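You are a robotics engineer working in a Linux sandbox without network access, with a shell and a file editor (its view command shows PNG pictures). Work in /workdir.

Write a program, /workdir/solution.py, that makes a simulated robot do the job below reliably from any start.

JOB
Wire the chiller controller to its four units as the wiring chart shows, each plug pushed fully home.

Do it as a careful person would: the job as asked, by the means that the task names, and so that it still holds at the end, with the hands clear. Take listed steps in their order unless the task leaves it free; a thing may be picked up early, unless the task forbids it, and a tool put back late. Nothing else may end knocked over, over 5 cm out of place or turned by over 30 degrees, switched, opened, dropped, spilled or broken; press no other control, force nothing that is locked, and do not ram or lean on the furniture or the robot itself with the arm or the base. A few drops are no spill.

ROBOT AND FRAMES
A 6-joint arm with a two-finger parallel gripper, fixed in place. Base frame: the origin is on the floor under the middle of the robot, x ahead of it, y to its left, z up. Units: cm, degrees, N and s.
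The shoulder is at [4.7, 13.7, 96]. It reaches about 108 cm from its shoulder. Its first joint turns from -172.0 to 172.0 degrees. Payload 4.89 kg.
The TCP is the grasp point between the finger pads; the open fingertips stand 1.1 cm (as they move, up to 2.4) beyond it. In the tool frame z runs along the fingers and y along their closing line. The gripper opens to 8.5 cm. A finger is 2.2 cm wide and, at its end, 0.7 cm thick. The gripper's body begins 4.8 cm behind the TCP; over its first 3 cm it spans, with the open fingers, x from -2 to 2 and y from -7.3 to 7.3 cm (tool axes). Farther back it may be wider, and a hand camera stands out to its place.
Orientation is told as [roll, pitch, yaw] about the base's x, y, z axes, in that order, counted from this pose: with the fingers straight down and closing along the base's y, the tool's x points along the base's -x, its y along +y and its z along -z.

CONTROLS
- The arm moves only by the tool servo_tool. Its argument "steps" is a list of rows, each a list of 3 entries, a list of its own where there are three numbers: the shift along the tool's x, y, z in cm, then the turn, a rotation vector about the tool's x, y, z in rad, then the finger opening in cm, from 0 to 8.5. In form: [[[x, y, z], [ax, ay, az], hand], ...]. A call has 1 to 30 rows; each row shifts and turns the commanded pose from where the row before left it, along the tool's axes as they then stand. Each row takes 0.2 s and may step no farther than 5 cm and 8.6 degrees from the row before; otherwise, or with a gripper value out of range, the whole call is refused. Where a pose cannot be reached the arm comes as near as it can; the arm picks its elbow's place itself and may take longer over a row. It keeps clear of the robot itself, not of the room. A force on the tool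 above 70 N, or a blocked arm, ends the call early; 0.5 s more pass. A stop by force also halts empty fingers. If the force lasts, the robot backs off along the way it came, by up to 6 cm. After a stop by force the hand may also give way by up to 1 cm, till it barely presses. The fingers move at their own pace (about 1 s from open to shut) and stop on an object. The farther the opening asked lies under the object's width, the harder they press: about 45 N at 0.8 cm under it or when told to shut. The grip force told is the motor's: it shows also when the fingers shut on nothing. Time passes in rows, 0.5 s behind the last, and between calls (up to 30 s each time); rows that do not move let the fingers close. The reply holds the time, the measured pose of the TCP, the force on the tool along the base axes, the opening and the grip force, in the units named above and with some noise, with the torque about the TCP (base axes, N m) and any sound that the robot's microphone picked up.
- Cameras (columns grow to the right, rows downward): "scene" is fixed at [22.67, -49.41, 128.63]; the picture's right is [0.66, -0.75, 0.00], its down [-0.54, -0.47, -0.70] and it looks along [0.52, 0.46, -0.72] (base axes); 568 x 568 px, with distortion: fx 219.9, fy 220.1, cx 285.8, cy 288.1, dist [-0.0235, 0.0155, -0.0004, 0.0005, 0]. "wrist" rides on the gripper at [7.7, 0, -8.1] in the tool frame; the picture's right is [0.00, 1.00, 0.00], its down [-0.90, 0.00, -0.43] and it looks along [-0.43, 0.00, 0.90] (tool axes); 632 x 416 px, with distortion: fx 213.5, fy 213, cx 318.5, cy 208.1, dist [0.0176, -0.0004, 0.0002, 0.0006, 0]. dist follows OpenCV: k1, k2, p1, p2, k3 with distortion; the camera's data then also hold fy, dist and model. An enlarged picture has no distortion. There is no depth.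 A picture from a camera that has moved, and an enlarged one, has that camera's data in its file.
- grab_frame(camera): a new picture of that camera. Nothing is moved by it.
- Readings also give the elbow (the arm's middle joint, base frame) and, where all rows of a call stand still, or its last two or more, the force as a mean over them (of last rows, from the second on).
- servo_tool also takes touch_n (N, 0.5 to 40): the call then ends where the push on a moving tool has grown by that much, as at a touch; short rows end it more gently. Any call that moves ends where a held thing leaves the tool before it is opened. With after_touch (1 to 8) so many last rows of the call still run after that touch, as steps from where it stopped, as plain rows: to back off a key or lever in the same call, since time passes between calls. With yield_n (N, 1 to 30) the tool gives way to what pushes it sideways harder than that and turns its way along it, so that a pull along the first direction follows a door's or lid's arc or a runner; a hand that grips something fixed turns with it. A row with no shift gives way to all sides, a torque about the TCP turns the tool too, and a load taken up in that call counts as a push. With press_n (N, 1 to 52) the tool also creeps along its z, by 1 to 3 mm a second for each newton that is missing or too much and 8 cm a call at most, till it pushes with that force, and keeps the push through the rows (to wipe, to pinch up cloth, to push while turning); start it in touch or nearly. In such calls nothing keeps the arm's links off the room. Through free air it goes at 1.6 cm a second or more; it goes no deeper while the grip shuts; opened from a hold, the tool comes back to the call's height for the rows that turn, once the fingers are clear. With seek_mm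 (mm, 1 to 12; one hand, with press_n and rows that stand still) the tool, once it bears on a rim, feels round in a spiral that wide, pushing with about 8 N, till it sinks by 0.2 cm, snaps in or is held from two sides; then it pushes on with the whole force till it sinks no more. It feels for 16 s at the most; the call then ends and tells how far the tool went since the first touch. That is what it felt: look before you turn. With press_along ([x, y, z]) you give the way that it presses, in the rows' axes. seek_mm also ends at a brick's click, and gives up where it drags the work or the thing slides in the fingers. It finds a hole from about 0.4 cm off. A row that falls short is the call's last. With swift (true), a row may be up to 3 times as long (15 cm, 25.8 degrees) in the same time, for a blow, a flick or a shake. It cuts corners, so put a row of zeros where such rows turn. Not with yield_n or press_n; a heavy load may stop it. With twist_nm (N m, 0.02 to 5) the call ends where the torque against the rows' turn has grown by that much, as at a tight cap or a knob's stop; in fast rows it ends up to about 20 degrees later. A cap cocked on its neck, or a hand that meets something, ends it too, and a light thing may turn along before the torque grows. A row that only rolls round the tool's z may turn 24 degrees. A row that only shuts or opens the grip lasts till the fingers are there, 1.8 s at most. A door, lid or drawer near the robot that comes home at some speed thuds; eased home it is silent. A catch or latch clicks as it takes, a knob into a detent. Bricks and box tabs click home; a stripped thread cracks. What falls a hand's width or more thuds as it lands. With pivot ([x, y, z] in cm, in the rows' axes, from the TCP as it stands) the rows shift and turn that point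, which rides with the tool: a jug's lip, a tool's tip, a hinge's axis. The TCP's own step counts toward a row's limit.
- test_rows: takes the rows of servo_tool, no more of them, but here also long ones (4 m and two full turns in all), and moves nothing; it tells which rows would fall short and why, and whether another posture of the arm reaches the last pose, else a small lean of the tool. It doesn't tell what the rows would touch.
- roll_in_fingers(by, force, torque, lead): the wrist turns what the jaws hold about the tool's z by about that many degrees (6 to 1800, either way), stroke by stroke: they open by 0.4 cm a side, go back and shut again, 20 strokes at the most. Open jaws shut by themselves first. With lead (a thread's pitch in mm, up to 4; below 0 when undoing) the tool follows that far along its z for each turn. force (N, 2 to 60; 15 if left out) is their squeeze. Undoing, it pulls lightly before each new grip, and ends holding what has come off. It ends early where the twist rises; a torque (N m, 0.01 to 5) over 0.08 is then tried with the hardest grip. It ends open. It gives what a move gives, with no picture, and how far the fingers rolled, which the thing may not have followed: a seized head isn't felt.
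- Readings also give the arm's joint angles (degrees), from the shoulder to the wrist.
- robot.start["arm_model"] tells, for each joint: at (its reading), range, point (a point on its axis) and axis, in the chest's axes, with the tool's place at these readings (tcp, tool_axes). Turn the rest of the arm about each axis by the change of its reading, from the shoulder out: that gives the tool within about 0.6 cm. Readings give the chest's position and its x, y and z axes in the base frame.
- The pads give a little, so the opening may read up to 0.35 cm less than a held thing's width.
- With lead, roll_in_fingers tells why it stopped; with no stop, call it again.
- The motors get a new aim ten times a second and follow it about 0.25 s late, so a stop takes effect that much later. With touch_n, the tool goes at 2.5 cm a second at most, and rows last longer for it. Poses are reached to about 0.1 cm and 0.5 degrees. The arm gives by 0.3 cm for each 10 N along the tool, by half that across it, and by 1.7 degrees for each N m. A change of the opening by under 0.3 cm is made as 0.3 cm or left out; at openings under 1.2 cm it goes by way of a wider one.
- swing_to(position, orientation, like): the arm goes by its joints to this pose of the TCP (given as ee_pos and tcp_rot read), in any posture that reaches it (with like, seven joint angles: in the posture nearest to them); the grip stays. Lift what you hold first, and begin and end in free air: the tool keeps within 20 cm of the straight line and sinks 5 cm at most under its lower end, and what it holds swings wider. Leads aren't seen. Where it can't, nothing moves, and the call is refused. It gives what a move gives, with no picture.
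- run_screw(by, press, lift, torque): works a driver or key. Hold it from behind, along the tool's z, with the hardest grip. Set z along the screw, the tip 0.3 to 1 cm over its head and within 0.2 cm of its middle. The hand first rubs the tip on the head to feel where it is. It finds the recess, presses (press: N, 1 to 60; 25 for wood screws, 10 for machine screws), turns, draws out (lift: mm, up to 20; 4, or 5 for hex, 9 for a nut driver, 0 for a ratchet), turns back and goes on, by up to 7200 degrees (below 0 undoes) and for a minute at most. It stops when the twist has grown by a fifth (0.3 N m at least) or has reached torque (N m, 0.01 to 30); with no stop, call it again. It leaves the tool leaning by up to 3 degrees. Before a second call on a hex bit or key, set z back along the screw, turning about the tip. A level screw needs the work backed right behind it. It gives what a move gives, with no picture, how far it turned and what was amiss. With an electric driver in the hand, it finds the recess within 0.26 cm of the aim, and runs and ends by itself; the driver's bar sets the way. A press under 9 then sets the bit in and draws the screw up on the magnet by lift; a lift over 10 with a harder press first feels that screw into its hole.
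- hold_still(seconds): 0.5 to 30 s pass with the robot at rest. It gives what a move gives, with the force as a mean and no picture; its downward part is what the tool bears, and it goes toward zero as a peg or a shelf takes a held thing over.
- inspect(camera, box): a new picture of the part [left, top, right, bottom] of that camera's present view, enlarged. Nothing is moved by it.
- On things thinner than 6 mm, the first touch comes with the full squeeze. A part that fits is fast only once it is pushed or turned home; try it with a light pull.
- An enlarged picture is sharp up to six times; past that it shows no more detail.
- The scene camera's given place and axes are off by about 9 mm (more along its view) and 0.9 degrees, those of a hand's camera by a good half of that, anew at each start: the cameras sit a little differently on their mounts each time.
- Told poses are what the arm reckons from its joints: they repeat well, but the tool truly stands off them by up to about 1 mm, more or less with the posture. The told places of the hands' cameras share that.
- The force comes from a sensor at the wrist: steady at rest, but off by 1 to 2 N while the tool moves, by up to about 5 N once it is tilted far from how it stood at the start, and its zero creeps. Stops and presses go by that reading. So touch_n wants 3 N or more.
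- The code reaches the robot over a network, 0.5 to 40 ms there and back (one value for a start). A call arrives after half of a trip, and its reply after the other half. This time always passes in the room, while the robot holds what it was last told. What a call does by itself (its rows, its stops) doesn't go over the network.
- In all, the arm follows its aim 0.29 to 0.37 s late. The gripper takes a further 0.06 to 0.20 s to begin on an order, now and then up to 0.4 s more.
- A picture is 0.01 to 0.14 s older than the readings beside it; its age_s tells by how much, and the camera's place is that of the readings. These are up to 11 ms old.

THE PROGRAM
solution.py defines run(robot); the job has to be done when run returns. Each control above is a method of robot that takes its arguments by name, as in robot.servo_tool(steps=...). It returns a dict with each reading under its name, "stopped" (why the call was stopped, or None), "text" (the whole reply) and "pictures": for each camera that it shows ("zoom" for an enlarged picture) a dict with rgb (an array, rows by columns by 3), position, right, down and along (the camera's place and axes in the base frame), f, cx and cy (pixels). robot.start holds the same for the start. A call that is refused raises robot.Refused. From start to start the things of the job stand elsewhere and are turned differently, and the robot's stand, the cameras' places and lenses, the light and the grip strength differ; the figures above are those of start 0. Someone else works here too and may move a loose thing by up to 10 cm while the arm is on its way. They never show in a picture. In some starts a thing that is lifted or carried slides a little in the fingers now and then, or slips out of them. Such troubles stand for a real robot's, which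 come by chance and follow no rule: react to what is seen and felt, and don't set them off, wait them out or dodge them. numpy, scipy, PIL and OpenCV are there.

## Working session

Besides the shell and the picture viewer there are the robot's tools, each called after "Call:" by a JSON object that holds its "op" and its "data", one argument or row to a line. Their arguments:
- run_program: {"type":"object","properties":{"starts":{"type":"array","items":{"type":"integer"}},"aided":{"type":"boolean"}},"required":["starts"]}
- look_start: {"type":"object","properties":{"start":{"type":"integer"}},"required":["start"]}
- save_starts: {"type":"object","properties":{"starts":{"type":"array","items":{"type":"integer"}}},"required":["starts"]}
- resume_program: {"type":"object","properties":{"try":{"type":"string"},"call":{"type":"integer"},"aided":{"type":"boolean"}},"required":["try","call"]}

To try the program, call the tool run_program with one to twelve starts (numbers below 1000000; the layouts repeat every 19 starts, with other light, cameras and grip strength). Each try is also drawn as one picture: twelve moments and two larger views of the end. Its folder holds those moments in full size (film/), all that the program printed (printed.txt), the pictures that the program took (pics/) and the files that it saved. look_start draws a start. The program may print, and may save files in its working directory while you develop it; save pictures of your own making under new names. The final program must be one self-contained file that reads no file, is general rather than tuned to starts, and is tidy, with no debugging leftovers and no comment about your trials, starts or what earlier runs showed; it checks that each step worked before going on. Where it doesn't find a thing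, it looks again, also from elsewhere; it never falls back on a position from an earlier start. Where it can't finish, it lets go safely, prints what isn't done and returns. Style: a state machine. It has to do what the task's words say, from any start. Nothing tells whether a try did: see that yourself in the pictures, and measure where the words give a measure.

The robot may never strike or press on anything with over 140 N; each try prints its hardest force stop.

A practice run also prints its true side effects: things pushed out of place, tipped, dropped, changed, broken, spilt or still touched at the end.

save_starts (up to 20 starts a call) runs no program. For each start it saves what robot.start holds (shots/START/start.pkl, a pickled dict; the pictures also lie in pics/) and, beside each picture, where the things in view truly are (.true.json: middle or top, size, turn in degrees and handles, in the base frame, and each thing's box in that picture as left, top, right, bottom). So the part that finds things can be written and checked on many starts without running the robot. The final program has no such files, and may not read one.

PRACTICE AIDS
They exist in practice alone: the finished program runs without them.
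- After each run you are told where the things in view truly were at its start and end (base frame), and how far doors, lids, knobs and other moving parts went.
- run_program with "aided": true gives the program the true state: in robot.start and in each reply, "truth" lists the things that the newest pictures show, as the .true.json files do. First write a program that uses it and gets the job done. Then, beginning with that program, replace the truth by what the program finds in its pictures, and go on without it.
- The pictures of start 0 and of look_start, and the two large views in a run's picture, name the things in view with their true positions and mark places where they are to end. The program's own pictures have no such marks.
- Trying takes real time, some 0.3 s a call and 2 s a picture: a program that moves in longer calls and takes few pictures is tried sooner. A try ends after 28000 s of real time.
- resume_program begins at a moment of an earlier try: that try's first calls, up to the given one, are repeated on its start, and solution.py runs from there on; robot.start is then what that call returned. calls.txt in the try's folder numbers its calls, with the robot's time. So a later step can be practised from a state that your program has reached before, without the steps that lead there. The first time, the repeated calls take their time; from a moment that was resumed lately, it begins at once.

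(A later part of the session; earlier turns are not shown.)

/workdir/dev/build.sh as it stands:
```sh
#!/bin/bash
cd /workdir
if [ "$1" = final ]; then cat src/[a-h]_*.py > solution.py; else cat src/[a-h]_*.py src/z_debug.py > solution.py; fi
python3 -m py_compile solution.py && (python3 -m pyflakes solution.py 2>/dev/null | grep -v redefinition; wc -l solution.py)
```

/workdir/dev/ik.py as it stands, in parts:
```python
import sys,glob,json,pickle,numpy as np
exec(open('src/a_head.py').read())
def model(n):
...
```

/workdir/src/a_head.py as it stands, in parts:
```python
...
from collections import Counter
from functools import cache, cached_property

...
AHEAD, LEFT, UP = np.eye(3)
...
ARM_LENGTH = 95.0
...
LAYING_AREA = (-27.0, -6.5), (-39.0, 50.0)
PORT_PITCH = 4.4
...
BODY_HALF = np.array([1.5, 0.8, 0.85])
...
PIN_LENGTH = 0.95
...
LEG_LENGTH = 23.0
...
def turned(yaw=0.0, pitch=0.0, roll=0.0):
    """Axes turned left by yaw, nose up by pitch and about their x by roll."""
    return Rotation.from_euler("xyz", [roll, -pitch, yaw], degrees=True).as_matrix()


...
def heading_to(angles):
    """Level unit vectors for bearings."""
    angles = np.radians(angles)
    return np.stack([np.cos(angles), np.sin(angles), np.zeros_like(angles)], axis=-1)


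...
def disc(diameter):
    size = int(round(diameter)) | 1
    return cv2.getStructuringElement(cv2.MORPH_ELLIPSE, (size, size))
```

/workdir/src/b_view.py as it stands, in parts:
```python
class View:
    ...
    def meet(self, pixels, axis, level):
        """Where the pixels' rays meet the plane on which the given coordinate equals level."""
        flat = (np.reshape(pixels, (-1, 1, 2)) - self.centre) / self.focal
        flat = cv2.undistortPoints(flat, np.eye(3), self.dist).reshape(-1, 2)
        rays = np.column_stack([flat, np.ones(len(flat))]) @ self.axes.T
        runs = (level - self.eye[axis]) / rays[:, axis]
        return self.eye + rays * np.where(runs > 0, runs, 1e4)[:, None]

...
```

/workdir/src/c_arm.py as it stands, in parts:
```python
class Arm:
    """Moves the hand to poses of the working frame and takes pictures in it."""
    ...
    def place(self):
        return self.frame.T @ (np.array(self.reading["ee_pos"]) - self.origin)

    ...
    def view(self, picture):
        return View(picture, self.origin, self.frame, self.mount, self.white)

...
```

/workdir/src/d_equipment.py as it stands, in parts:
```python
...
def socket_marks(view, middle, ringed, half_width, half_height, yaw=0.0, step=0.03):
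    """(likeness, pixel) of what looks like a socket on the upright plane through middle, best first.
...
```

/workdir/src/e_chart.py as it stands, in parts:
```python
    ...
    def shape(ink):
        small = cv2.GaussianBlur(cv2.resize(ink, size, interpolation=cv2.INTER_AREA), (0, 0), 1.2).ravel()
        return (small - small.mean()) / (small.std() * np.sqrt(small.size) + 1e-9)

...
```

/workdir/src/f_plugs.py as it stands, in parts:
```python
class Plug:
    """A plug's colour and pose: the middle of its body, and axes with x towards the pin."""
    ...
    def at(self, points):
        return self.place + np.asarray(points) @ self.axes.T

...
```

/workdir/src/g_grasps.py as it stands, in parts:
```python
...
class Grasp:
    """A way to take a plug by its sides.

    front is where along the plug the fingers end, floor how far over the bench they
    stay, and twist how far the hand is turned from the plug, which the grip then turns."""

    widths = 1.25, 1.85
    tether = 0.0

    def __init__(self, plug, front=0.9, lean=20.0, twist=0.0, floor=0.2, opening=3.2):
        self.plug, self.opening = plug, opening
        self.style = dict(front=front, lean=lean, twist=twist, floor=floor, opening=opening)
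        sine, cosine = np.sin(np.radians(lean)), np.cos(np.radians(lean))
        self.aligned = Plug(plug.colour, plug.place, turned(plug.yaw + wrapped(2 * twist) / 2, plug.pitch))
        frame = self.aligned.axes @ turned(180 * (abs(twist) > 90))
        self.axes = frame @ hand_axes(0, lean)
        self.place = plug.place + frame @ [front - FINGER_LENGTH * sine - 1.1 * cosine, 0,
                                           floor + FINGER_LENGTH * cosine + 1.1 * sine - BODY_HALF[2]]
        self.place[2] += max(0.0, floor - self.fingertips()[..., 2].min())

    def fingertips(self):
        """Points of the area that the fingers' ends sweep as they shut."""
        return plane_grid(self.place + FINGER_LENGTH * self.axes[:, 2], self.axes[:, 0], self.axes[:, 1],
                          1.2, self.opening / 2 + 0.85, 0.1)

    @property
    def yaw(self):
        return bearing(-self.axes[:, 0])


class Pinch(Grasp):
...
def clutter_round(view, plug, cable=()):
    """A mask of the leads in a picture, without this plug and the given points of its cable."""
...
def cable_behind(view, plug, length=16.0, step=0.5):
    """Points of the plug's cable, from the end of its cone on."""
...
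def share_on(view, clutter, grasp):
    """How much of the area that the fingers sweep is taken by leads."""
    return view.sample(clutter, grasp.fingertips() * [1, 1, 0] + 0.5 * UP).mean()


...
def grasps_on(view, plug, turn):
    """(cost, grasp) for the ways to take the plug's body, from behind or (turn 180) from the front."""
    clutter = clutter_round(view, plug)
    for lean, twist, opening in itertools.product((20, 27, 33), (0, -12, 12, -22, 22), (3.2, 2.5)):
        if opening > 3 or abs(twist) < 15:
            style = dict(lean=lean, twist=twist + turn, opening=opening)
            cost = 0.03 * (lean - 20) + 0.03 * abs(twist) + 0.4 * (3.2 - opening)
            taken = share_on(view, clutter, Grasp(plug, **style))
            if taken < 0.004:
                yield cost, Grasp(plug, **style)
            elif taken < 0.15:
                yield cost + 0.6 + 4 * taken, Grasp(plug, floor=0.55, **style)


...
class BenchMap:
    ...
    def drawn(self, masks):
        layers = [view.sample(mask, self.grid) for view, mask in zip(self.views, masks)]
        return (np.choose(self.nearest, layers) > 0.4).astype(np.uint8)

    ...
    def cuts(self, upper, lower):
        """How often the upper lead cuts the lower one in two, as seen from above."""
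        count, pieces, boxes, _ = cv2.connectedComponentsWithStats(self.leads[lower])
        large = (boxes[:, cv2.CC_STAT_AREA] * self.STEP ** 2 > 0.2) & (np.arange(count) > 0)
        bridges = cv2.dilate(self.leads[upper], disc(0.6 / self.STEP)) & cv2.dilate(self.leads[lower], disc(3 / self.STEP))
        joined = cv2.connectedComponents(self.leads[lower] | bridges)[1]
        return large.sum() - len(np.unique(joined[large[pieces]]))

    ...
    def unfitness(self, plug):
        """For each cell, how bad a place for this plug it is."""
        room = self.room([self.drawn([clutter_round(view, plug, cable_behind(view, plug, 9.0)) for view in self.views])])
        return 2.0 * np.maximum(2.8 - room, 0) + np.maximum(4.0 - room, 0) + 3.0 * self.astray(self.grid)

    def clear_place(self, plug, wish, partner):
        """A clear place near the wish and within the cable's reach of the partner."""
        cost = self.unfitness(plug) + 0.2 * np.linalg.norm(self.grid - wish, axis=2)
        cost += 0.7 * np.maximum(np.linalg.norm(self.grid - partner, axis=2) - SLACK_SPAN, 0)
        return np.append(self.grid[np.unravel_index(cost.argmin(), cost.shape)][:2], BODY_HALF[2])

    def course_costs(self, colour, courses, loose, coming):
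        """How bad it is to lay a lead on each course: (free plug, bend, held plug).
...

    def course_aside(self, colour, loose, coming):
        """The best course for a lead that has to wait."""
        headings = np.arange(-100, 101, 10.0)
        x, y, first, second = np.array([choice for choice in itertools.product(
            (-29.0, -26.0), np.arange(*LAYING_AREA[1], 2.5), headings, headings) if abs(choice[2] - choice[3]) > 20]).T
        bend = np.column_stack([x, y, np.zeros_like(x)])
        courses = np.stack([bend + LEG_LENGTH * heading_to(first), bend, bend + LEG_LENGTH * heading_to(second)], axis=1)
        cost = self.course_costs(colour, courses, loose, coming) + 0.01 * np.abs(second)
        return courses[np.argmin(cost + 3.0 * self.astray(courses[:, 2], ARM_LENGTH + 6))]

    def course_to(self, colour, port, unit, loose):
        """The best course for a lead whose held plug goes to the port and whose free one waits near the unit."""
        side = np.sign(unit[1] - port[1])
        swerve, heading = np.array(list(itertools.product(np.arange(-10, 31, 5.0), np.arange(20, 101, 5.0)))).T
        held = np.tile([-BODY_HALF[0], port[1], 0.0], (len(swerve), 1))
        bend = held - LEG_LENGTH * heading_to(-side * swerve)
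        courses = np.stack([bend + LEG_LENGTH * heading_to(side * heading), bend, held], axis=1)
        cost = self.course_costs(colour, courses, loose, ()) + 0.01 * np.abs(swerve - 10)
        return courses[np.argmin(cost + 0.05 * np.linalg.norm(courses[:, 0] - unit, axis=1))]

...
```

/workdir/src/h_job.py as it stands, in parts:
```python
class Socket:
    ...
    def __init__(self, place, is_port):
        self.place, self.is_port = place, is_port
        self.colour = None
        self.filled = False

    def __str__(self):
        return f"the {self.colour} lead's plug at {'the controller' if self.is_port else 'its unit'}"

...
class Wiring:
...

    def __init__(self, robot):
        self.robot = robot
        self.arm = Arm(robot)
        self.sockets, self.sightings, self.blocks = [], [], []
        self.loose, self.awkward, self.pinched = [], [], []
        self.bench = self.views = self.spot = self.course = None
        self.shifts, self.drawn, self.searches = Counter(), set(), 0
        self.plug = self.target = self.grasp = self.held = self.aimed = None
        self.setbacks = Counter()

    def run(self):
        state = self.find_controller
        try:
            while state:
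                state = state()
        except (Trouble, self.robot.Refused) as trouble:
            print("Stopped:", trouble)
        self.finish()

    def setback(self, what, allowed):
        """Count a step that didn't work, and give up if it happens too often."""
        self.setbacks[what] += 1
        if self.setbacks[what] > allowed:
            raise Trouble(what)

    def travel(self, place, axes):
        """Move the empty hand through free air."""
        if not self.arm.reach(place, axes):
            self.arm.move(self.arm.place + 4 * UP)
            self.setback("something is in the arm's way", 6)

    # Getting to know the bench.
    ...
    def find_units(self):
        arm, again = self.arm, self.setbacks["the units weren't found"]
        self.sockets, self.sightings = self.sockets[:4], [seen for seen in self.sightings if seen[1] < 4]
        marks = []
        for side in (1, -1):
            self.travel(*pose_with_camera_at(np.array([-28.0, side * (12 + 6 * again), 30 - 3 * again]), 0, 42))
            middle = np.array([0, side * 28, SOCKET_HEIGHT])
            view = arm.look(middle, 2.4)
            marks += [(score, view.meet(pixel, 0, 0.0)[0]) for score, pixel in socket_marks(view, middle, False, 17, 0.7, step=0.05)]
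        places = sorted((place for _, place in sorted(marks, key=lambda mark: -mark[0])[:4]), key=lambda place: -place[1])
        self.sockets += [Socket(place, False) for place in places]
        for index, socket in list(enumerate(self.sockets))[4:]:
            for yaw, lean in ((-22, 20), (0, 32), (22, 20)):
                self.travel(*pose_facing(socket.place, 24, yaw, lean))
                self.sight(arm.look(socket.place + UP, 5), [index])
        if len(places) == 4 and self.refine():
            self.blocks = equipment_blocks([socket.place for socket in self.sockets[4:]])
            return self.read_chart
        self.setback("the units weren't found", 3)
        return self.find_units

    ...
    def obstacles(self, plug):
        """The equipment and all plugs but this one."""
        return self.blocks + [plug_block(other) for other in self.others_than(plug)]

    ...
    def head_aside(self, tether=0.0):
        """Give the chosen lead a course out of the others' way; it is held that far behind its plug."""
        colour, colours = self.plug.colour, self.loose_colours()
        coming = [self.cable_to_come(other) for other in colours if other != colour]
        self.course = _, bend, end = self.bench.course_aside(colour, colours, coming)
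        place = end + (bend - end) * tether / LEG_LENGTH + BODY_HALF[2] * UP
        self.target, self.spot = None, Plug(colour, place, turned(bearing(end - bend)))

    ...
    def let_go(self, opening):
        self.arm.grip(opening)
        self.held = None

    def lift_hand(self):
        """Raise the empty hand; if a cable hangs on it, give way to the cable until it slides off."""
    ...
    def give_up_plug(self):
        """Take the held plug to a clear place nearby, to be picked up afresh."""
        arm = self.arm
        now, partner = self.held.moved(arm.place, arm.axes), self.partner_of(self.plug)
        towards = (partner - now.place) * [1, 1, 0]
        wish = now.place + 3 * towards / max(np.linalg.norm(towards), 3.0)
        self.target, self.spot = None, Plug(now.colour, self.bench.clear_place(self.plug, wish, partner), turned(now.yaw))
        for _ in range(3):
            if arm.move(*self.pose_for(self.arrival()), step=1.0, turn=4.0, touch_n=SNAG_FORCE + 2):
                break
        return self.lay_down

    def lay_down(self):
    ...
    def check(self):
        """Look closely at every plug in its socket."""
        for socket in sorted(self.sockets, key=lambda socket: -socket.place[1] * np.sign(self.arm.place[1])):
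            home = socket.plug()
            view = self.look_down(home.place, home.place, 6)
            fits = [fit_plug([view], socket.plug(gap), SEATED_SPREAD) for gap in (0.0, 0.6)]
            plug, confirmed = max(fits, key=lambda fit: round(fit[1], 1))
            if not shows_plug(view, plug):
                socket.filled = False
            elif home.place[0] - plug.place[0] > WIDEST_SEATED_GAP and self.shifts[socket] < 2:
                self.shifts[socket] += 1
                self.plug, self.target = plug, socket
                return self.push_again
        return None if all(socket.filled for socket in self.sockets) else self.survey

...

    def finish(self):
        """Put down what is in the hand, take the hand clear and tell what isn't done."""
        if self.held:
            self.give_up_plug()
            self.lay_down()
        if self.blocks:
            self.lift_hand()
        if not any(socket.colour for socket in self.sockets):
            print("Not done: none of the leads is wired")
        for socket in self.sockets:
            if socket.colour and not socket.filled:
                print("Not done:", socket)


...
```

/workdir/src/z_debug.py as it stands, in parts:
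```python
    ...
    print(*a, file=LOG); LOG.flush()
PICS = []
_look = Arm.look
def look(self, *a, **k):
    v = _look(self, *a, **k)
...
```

View /tmp/m.png

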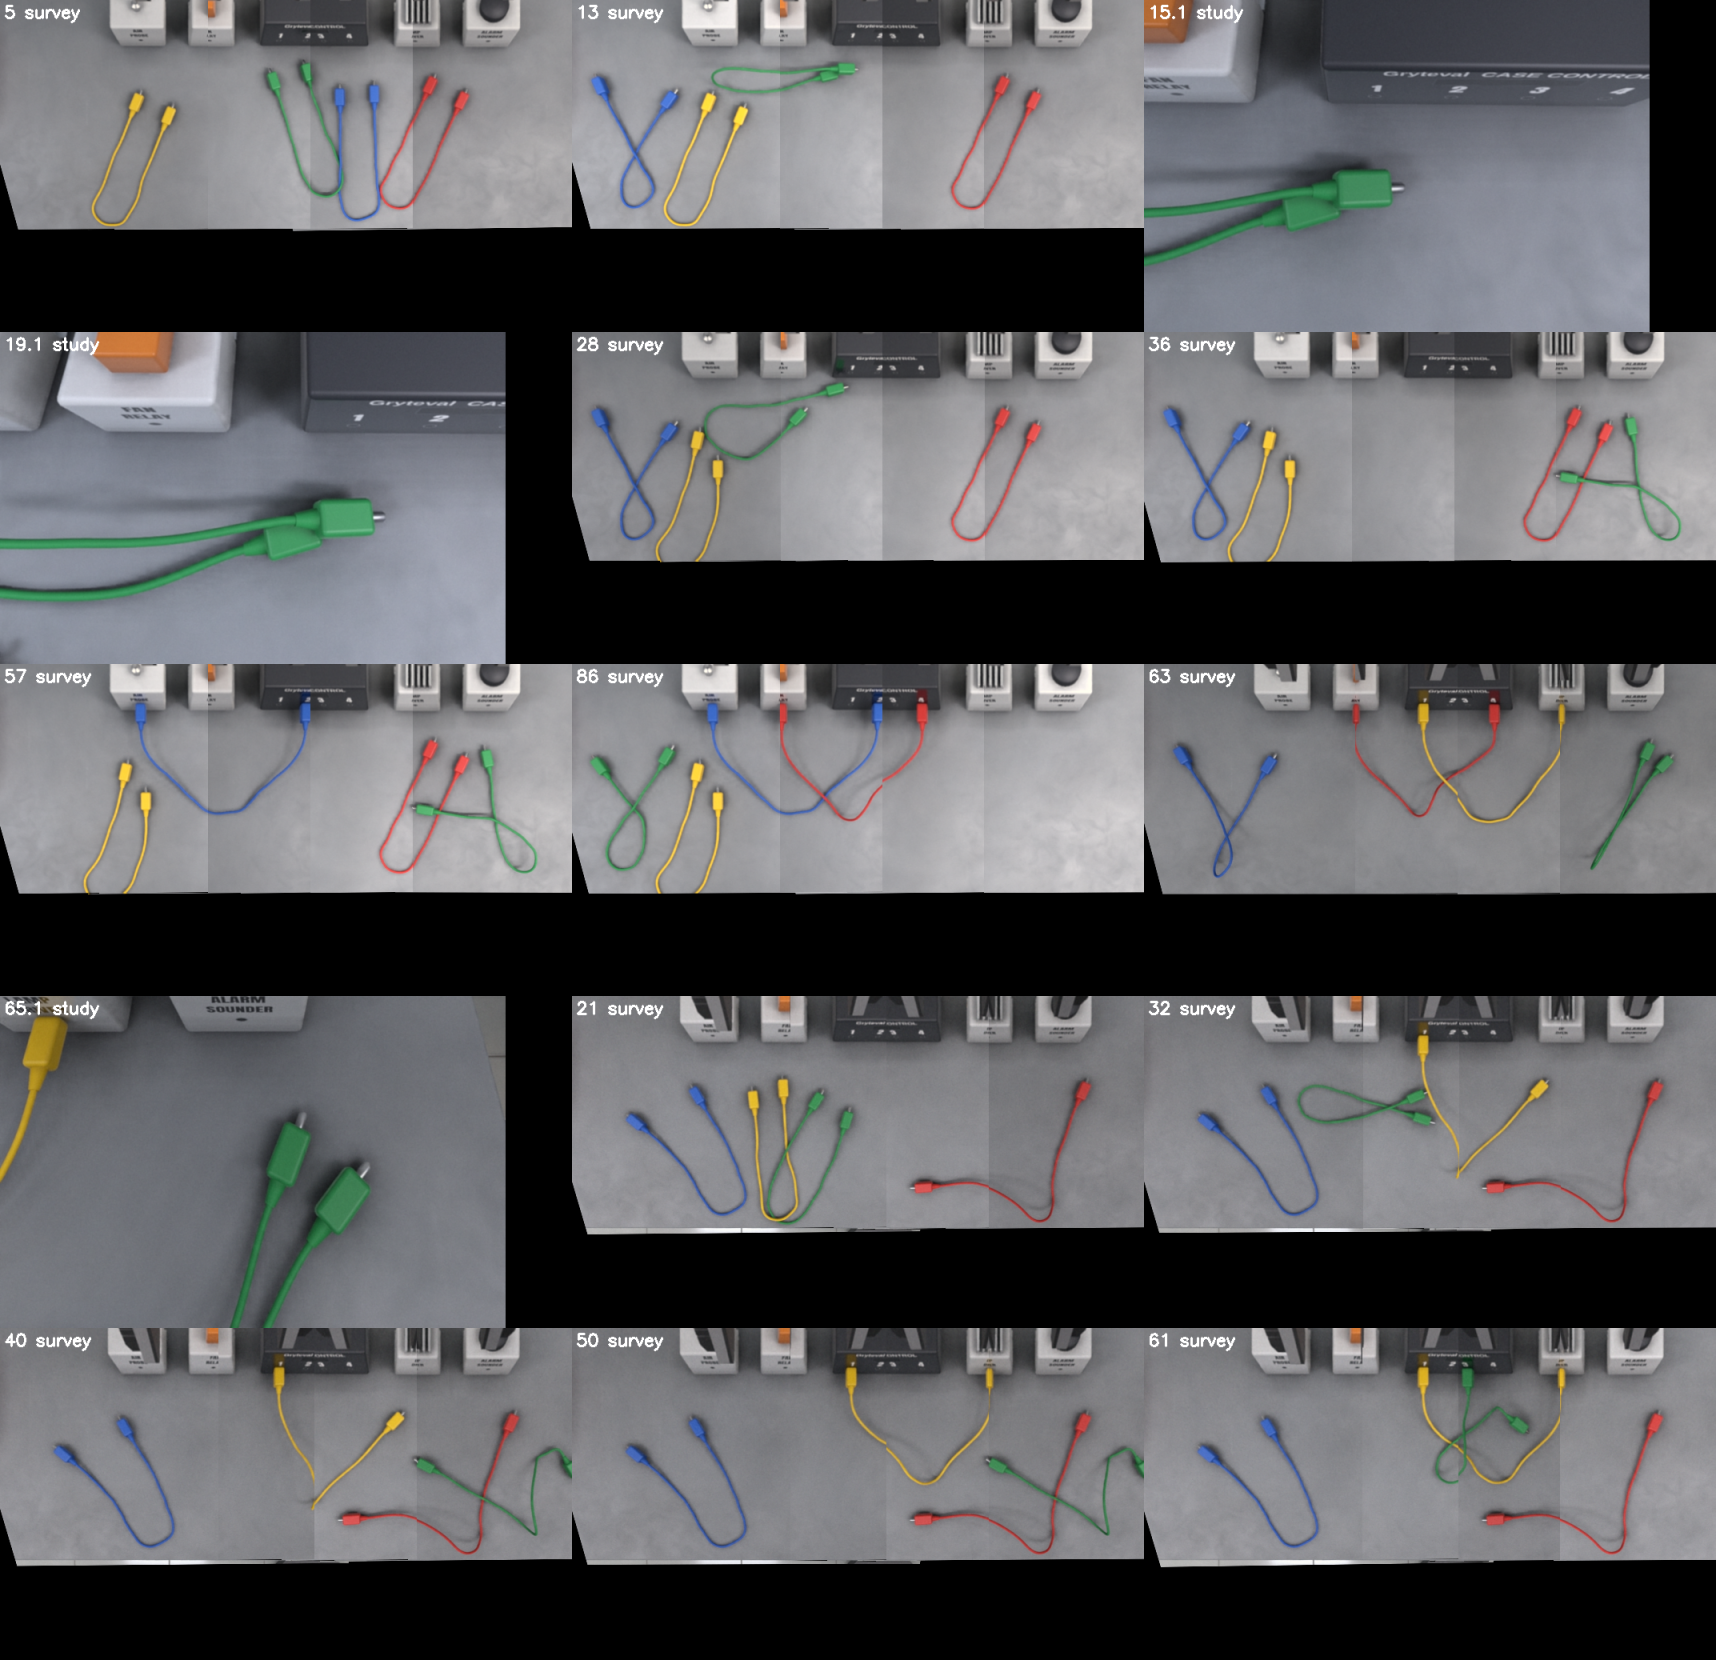

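```bash
cd /workdir && cat src/d_equipment.py src/e_chart.py; awk 'length>120{print FILENAME": "FNR": "length}' src/[a-h]_*.py; for c in $(grep -oE "^[A-Z_]+ =" src/*.py | cut -d: -f2 | tr -d ' ='); do n=$(cat src/[a-h]_*.py | grep -cw $c); [ $n -lt 2 ] && echo unused $c; done; for f in $(grep -hoE "def [a-z_]+" src/[a-h]_*.py | cut -c5-); do n=$(cat src/[a-h]_*.py | grep -cw $f); [ $n -lt 2 ] && echo unused $f; done
```

```text
def bearing_of_leads(view):
    """The direction from the robot in which things of the leads' colours lie."""
    angles = []
    for mask in view.masks.values():
        thin = mask - cv2.morphologyEx(mask, cv2.MORPH_OPEN, disc(9))
        pixels = np.argwhere(thin > 0)[:, ::-1].astype(float)
        if len(pixels):
            points = view.meet(pixels, 2, ROUGH_BENCH_HEIGHT)
            distance = np.hypot(points[:, 0], points[:, 1])
            angles += [[bearing(point) for point in points[(distance > 35) & (distance < REACH)]]]
    medians = [np.median(group) for group in angles if len(group) > 5]
    return float(np.median(medians)) if medians else None


def dark_boxes(view):
    """Guesses (middle of the port row, yaw) for dark things of the controller's size."""
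    step = 0.4
    level = ROUGH_BENCH_HEIGHT + CONTROLLER_SIZE[2] / 2
    grid = plane_grid(np.array([0.0, 0.0, level]), AHEAD, LEFT, REACH, REACH, step)
    grey = view.sample(view.grey[:FINGER_ROW], grid, outside=np.nan)
    guesses = []
    for share in (0.55, 0.7, 0.42):
        dark = cv2.morphologyEx((grey < share * np.nanmedian(grey)).astype(np.uint8), cv2.MORPH_CLOSE, disc(3))
        dark = cv2.morphologyEx(dark, cv2.MORPH_OPEN, disc(5 / step))
        for outline in cv2.findContours(dark, cv2.RETR_EXTERNAL, cv2.CHAIN_APPROX_SIMPLE)[0]:
            (column, row), sides, angle = cv2.minAreaRect(outline)
            middle = grid[int(row), int(column)]
            yaw = angle if sides[0] < sides[1] else angle + 90
            yaw += 180 * (abs(wrapped(yaw - bearing(middle))) > 90)
            fits = 16 < max(sides) * step < 30 and 6 < min(sides) * step < 22 and np.hypot(*middle[:2]) > 40
            port_row = middle + turned(yaw) @ [-CONTROLLER_SIZE[0] / 2, 0, SOCKET_HEIGHT - CONTROLLER_SIZE[2] / 2]
            if fits and all(np.linalg.norm(port_row - other) > 6 for other, _ in guesses):
                guesses.append((port_row, wrapped(yaw)))
    return guesses


def socket_marks(view, middle, ringed, half_width, half_height, yaw=0.0, step=0.03):
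    """(likeness, pixel) of what looks like a socket on the upright plane through middle, best first.

    A port is a bright ring on a dark face, a unit's socket a dark hole in a light one."""
    rim = round(0.55 / step)
    radius = np.hypot(*np.mgrid[-rim:rim + 1, -rim:rim + 1]) * step
    pattern = np.exp(-((radius - 0.37) / 0.06) ** 2) if ringed else 1 / (1 + np.exp((0.33 - radius) / 0.025))
    across = -turned(yaw)[:, 1]
    grid = plane_grid(middle, across, -UP, half_width + 0.55, half_height + 0.55, step)
    face = view.sample(view.grey, grid)
    score = cv2.matchTemplate(face, pattern.astype(np.float32), cv2.TM_CCOEFF_NORMED)
    contrast = cv2.matchTemplate(face, (pattern - pattern.mean()).astype(np.float32), cv2.TM_CCORR)
    peaks = (score == cv2.dilate(score, disc(rim * 2))) & (score > 0.55) & (contrast > 8 * pattern.var() * pattern.size)
    marks = []
    for row, column in np.argwhere(peaks[1:-1, 1:-1]) + 1:
        down, right = ((a - c) / (2 * (a - 2 * b + c) - 1e-9)
                       for a, b, c in (score[row - 1:row + 2, column], score[row, column - 1:column + 2]))
        point = grid[row + rim, column + rim] + step * (right * across - down * UP)
        if view.shows(point, 6):
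            marks.append((float(score[row, column]), view.project(point)))
    return sorted(marks, key=lambda mark: -mark[0])


def ports_about(middle, yaw):
    return middle + np.outer((1.5 - np.arange(4)) * PORT_PITCH, turned(yaw)[:, 1])


def find_port_row(view, middle, yaw):
    """The middle and yaw of four evenly spaced ports near a guess, or None."""
    marks = socket_marks(view, middle, True, 15.0, 7.0, yaw, step=0.05)[:14]
    best = None
    for four in itertools.combinations(sorted(marks, key=lambda mark: -mark[1][0]), 4):
        pixels = np.array([pixel for _, pixel in four])
        gaps = np.diff(pixels, axis=0)
        length = np.linalg.norm(gaps.mean(axis=0))
        wanted = PORT_PITCH * view.focal[0] / np.linalg.norm(middle - view.eye)
        if np.abs(gaps - gaps.mean(axis=0)).max() > 0.15 * length or not 0.7 < length / wanted < 1.3:
            continue
        fit = least_squares(lambda x: (view.project(ports_about(x[:3], x[3])) - pixels).ravel(), [*middle, yaw])
        likeness = sum(score for score, _ in four)
        if np.abs(fit.fun).max() < 1.5 and (best is None or likeness > best[0]):
            best = likeness, fit.x[:3], fit.x[3]
    return best and best[1:]


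def adjust(arm, sightings, sockets):
    """Fit the camera's mount and the sockets (ports first) to sightings (picture, socket, pixel)."""
    def misses(x):
        points = x[6:].reshape(-1, 3)
        seen = [View(picture, arm.origin, arm.frame, x[:6]).project(points[index]) - pixel
                for picture, index, pixel in sightings]
        steps = np.diff(points[:4], axis=0)
        return np.concatenate([np.ravel(seen) / 0.5, x[:3] / 0.6, x[3:6] / 0.015,
                               (steps - steps.mean(axis=0)).ravel() / 0.01, steps[:, 2] / 0.005,
                               (np.linalg.norm(steps, axis=1) - PORT_PITCH) / 0.004, (points[4:, 2] - points[0, 2]) / 0.05])

    fit = least_squares(misses, np.concatenate([arm.mount, np.ravel(sockets)]), loss="soft_l1", f_scale=2.0)
    typical_miss = 0.5 * np.median(np.abs(fit.fun[:2 * len(sightings)]))
    return fit.x[:6], fit.x[6:].reshape(-1, 3), typical_miss


def ink_of(patch, bright=False):
    """The print in a patch as values from 0 to 1, cut to its extent; None if there is none."""
    patch = patch if bright else -patch
    ground, full = np.percentile(patch, [30, 99])
    if full - ground < 25:
        return None
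    ink = np.clip((patch - ground) / (full - ground), 0, 1)
    count, labels, boxes, _ = cv2.connectedComponentsWithStats((ink > 0.5).astype(np.uint8))
    inside = [label for label, (x, y, w, h, area) in enumerate(boxes)
              if label and area > 20 and min(x, y) > 0 and x + w < ink.shape[1] and y + h < ink.shape[0]]
    if not inside:
        return None
    kept = np.isin(labels, inside).astype(np.uint8)
    return cropped(ink * cv2.dilate(kept, disc(5)))


def cropped(ink):
    x, y, w, h = cv2.boundingRect((ink > 0.5).astype(np.uint8))
    return ink[y:y + h, x:x + w]


def in_one_line(ink):
    """The lines of a label set one after the other, as the chart prints them."""
    printed = np.flatnonzero(ink.max(axis=1) > 0.5)
    words = []
    for rows in np.split(printed, np.flatnonzero(np.diff(printed) > 1) + 1):
        word = cropped(ink[rows[0]:rows[-1] + 1])
        words += [cv2.resize(word, (max(1, round(40 * word.shape[1] / word.shape[0])), 40)), np.zeros((40, 11), word.dtype)]
    return np.hstack(words[:-1])


def pair_up(wanted, offered, size):
    """For each wanted print the index of the offered one that reads the same, or None if in doubt."""
    def shape(ink):
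        small = cv2.GaussianBlur(cv2.resize(ink, size, interpolation=cv2.INTER_AREA), (0, 0), 1.2).ravel()
        return (small - small.mean()) / (small.std() * np.sqrt(small.size) + 1e-9)

    if any(ink is None for ink in [*wanted, *offered]):
        return None
    likeness = np.array([[shape(a) @ shape(b) for b in offered] for a in wanted])
    rows, columns = linear_sum_assignment(-likeness)
    totals = sorted(likeness[rows, order].sum() for order in itertools.permutations(columns))
    return list(columns) if likeness[rows, columns].min() > 0.45 and totals[-1] - totals[-2] > 0.25 else None


def print_over_socket(view, socket, is_port):
    """The number over a port or the name over a unit's socket."""
    middle, half_width, half_height = (2.1, 1.6, 1.45) if is_port else (2.65, 3.5, 2.0)
    face = view.sample(view.grey, plane_grid(socket + middle * UP, -LEFT, -UP, half_width, half_height, 0.03))
    ink = ink_of(face, bright=is_port)
    return ink if ink is None or is_port else in_one_line(ink)


def chart_rows(view):
    """(colour, port number's print, unit name's print) for each of the chart's rows, or None."""
    bars = []
    for colour, mask in view.masks.items():
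        count, labels, boxes, _ = cv2.connectedComponentsWithStats(mask.astype(np.uint8))
        found = []
        for label in np.flatnonzero(boxes[1:, 2] > 60) + 1:
            pixels = np.argwhere(labels == label)[:, ::-1].astype(np.float32)
            middle = pixels.mean(axis=0)
            along = np.linalg.svd(pixels - middle, full_matrices=False)[2][0]
            along *= -np.sign(along[0])
            runs, offsets = (pixels - middle) @ along, (pixels - middle) @ [along[1], -along[0]]
            behind_the_row = view.meet(middle, 2, 0.0)[0, 0] > 0
            if behind_the_row and np.ptp(offsets) < 0.2 * np.ptp(runs):
                found.append((np.ptp(runs), middle + np.outer([runs.min(), runs.max()], along)))
        if not found:
            return None
        bars.append((colour, max(found, key=lambda bar: bar[0])[1]))
    bars.sort(key=lambda bar: -bar[1][:, 1].mean())
    sheet = np.array([[(0.0, row), (1.0, row)] for row in range(len(bars))]).reshape(-1, 2)
    to_picture = cv2.findHomography(sheet, np.concatenate([ends for _, ends in bars]))[0]
    if to_picture is None:
        return None

    def field(left, right, top, bottom, columns):
        grid = np.dstack(np.meshgrid(np.linspace(left, right, columns), np.linspace(top, bottom, 70)))
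        return sampled(view.grey, cv2.perspectiveTransform(grid, to_picture))

    return [(colour, ink_of(field(-0.235, -0.02, row - 0.58, row + 0.2, 70), bright=True),
             ink_of(field(1.015, 1.72, row - 0.54, row + 0.14, 320))) for row, (colour, _) in enumerate(bars)]

src/d_equipment.py: 92: 124
src/e_chart.py: 29: 124
src/g_grasps.py: 202: 123
src/g_grasps.py: 228: 121
src/g_grasps.py: 258: 121
src/h_job.py: 117: 133
src/h_job.py: 118: 122
src/h_job.py: 497: 122
unused LOG
unused PICS
unused STATE
unused W
unused tip
unused __str__
```

```bash
cd /workdir && python3 - <<'EOF'
def sub(path, old, new, count=1):
    s = open(path).read()
    assert old in s, (path, old)
    open(path, 'w').write(s.replace(old, new, count))
d, e, f, g, h = ('src/' + n for n in ('d_equipment.py', 'e_chart.py', 'f_plugs.py', 'g_grasps.py', 'h_job.py'))
sub(d, '''                               (np.linalg.norm(steps, axis=1) - PORT_PITCH) / 0.004, (points[4:, 2] - points[0, 2]) / 0.05])
''', '''                               (np.linalg.norm(steps, axis=1) - PORT_PITCH) / 0.004,
                               (points[4:, 2] - points[0, 2]) / 0.05])
''')
sub(e, '''        words += [cv2.resize(word, (max(1, round(40 * word.shape[1] / word.shape[0])), 40)), np.zeros((40, 11), word.dtype)]
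''', '''        width = max(1, round(40 * word.shape[1] / word.shape[0]))
        words += [cv2.resize(word, (width, 40)), np.zeros((40, 11), word.dtype)]
''')
sub(f, '''    @property
    def tip(self):
        return self.at([BODY_HALF[0] + PIN_LENGTH, 0, 0])

''', '')
sub('src/z_debug.py', "PICS = []\n", "PICS = []\nPlug.tip = property(lambda self: self.at([BODY_HALF[0] + PIN_LENGTH, 0, 0]))\n")
sub(g, '''        bridges = cv2.dilate(self.leads[upper], disc(0.6 / self.STEP)) & cv2.dilate(self.leads[lower], disc(3 / self.STEP))
''', '''        near_lower = cv2.dilate(self.leads[lower], disc(3 / self.STEP))
        bridges = cv2.dilate(self.leads[upper], disc(0.6 / self.STEP)) & near_lower
''')
sub(g, '''        room = self.room([self.drawn([clutter_round(view, plug, cable_behind(view, plug, 9.0)) for view in self.views])])
''', '''        clutter = [clutter_round(view, plug, cable_behind(view, plug, 9.0)) for view in self.views]
        room = self.room([self.drawn(clutter)])
''')
s = open(g).read()
a, b = s.index('    def course_aside('), s.index('    def course_to(')
s = s[:a] + '''    def course_aside(self, colour, loose, coming, tether):
        """The best course for a lead that has to wait; its held plug may end up to tether off the course."""
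        headings = np.arange(-100, 101, 10.0)
        choices = itertools.product((-29.0, -26.0), np.arange(*LAYING_AREA[1], 2.5), headings, headings)
        x, y, first, second = np.array([choice for choice in choices if abs(choice[2] - choice[3]) > 20]).T
        bend = np.column_stack([x, y, np.zeros_like(x)])
        free, held = bend + LEG_LENGTH * heading_to(first), bend + LEG_LENGTH * heading_to(second)
        courses = np.stack([free, bend, held], axis=1)
        astray = np.max([self.astray(held + side * tether * LEFT, ARM_LENGTH + 6) for side in (-1, 1)], axis=0)
        cost = self.course_costs(colour, courses, loose, coming) + 0.01 * np.abs(second) + 3.0 * astray
        return courses[np.argmin(cost)]

''' + s[b:]
open(g, 'w').write(s)
sub(h, "self.bench.course_aside(colour, colours, coming)", "self.bench.course_aside(colour, colours, coming, tether)")
sub(g, '''    for lean, twist, opening in itertools.product((20, 27, 33), (0, -12, 12, -22, 22), (3.2, 2.5)):
        if opening > 3 or abs(twist) < 15:
            style = dict(lean=lean, twist=twist + turn, opening=opening)
            cost = 0.03 * (lean - 20) + 0.03 * abs(twist) + 0.4 * (3.2 - opening)
            taken = share_on(view, clutter, Grasp(plug, **style))
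            if taken < 0.004:
                yield cost, Grasp(plug, **style)
            elif taken < 0.15:
                yield cost + 0.6 + 4 * taken, Grasp(plug, floor=0.55, **style)
''', '''    jaws = (0, 3.2), (0, 2.5), (12, 3.2), (12, 2.8), (22, 3.5)
    for lean, (twist, opening), side in itertools.product((20, 27, 33), jaws, (-1, 1)):
        style = dict(lean=lean, twist=side * twist + turn, opening=opening)
        cost = 0.03 * (lean - 20) + 0.03 * twist + 0.4 * max(3.2 - opening, 0)
        taken = share_on(view, clutter, Grasp(plug, **style))
        if taken < 0.004:
            yield cost, Grasp(plug, **style)
        elif taken < 0.15:
            yield cost + 0.6 + 4 * taken, Grasp(plug, floor=0.55, **style)
''')
sub(h, '''            marks += [(score, view.meet(pixel, 0, 0.0)[0]) for score, pixel in socket_marks(view, middle, False, 17, 0.7, step=0.05)]
        places = sorted((place for _, place in sorted(marks, key=lambda mark: -mark[0])[:4]), key=lambda place: -place[1])
''', '''            marks += [(score, view.meet(pixel, 0, 0.0)[0])
                      for score, pixel in socket_marks(view, middle, False, 17, 0.7, step=0.05)]
        likeliest = sorted(marks, key=lambda mark: -mark[0])[:4]
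        places = sorted((place for _, place in likeliest), key=lambda place: -place[1])
''')
sub(h, '''        self.target, self.spot = None, Plug(now.colour, self.bench.clear_place(self.plug, wish, partner), turned(now.yaw))
''', '''        place = self.bench.clear_place(self.plug, wish, partner)
        self.target, self.spot = None, Plug(now.colour, place, turned(now.yaw))
''')
sub(h, '''        self.filled = False

    def __str__''', '''        self.filled = False
        self.further_pushes = 0

    def __str__''')
sub(h, '''WIDEST_SEATED_GAP and self.shifts[socket] < 2:
                self.shifts[socket] += 1
''', '''WIDEST_SEATED_GAP and socket.further_pushes < 2:
                socket.further_pushes += 1
''')
s = open(h).read()
a, b = s.index('    def __init__(self, robot):\n        self.robot = robot\n        self.arm'), s.index('    def setback(')
s = s[:a] + '''    def __init__(self, robot):
        self.robot = robot
        self.arm = Arm(robot)
        self.setbacks = Counter()

        # The equipment: sockets (ports first), where pictures showed them, and obstacles.
        self.sockets, self.sightings, self.blocks = [], [], []

        # The last survey, and how often it has been repeated for a missing lead.
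        self.bench, self.loose, self.searches = None, [], 0

        # What has been tried: plugs that failed, spots pinched, leads drawn back and leads put down.
        self.awkward, self.pinched, self.drawn, self.shifts = [], [], set(), Counter()

        # The plug in work: its close pictures, its grasp and its pose in the tool frame while held.
        self.plug = self.views = self.grasp = self.held = None

        # Where it goes: a socket and the pose aimed at there, or a spot on the bench; and its lead's course.
        self.target = self.aimed = self.spot = self.course = None

    def run(self):
        state = self.find_controller
        try:
            while state:
                state = state()
        except (Trouble, self.robot.Refused) as trouble:
            print("Stopped:", trouble)
            self.withdraw()
        self.report()

''' + s[b:]
a, b = s.index('    def finish(self):'), s.index('        if not any(socket.colour')
s = s[:a] + '''    def withdraw(self):
        """Put down what is in the hand, and take the hand clear."""
        with suppress(self.robot.Refused):
            if self.held:
                self.give_up_plug()
                self.lay_down()
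        if self.held:
            self.let_go(self.grasp.opening)
        if self.blocks:
            self.lift_hand()

    def report(self):
''' + s[b:]
open(h, 'w').write(s)
sub('src/a_head.py', "from functools import", "from contextlib import suppress\nfrom functools import")
EOF
dev/build.sh;  awk 'length>120{print FILENAME": "FNR": "length}' src/[a-h]_*.py
```

```text
1697 solution.py
```

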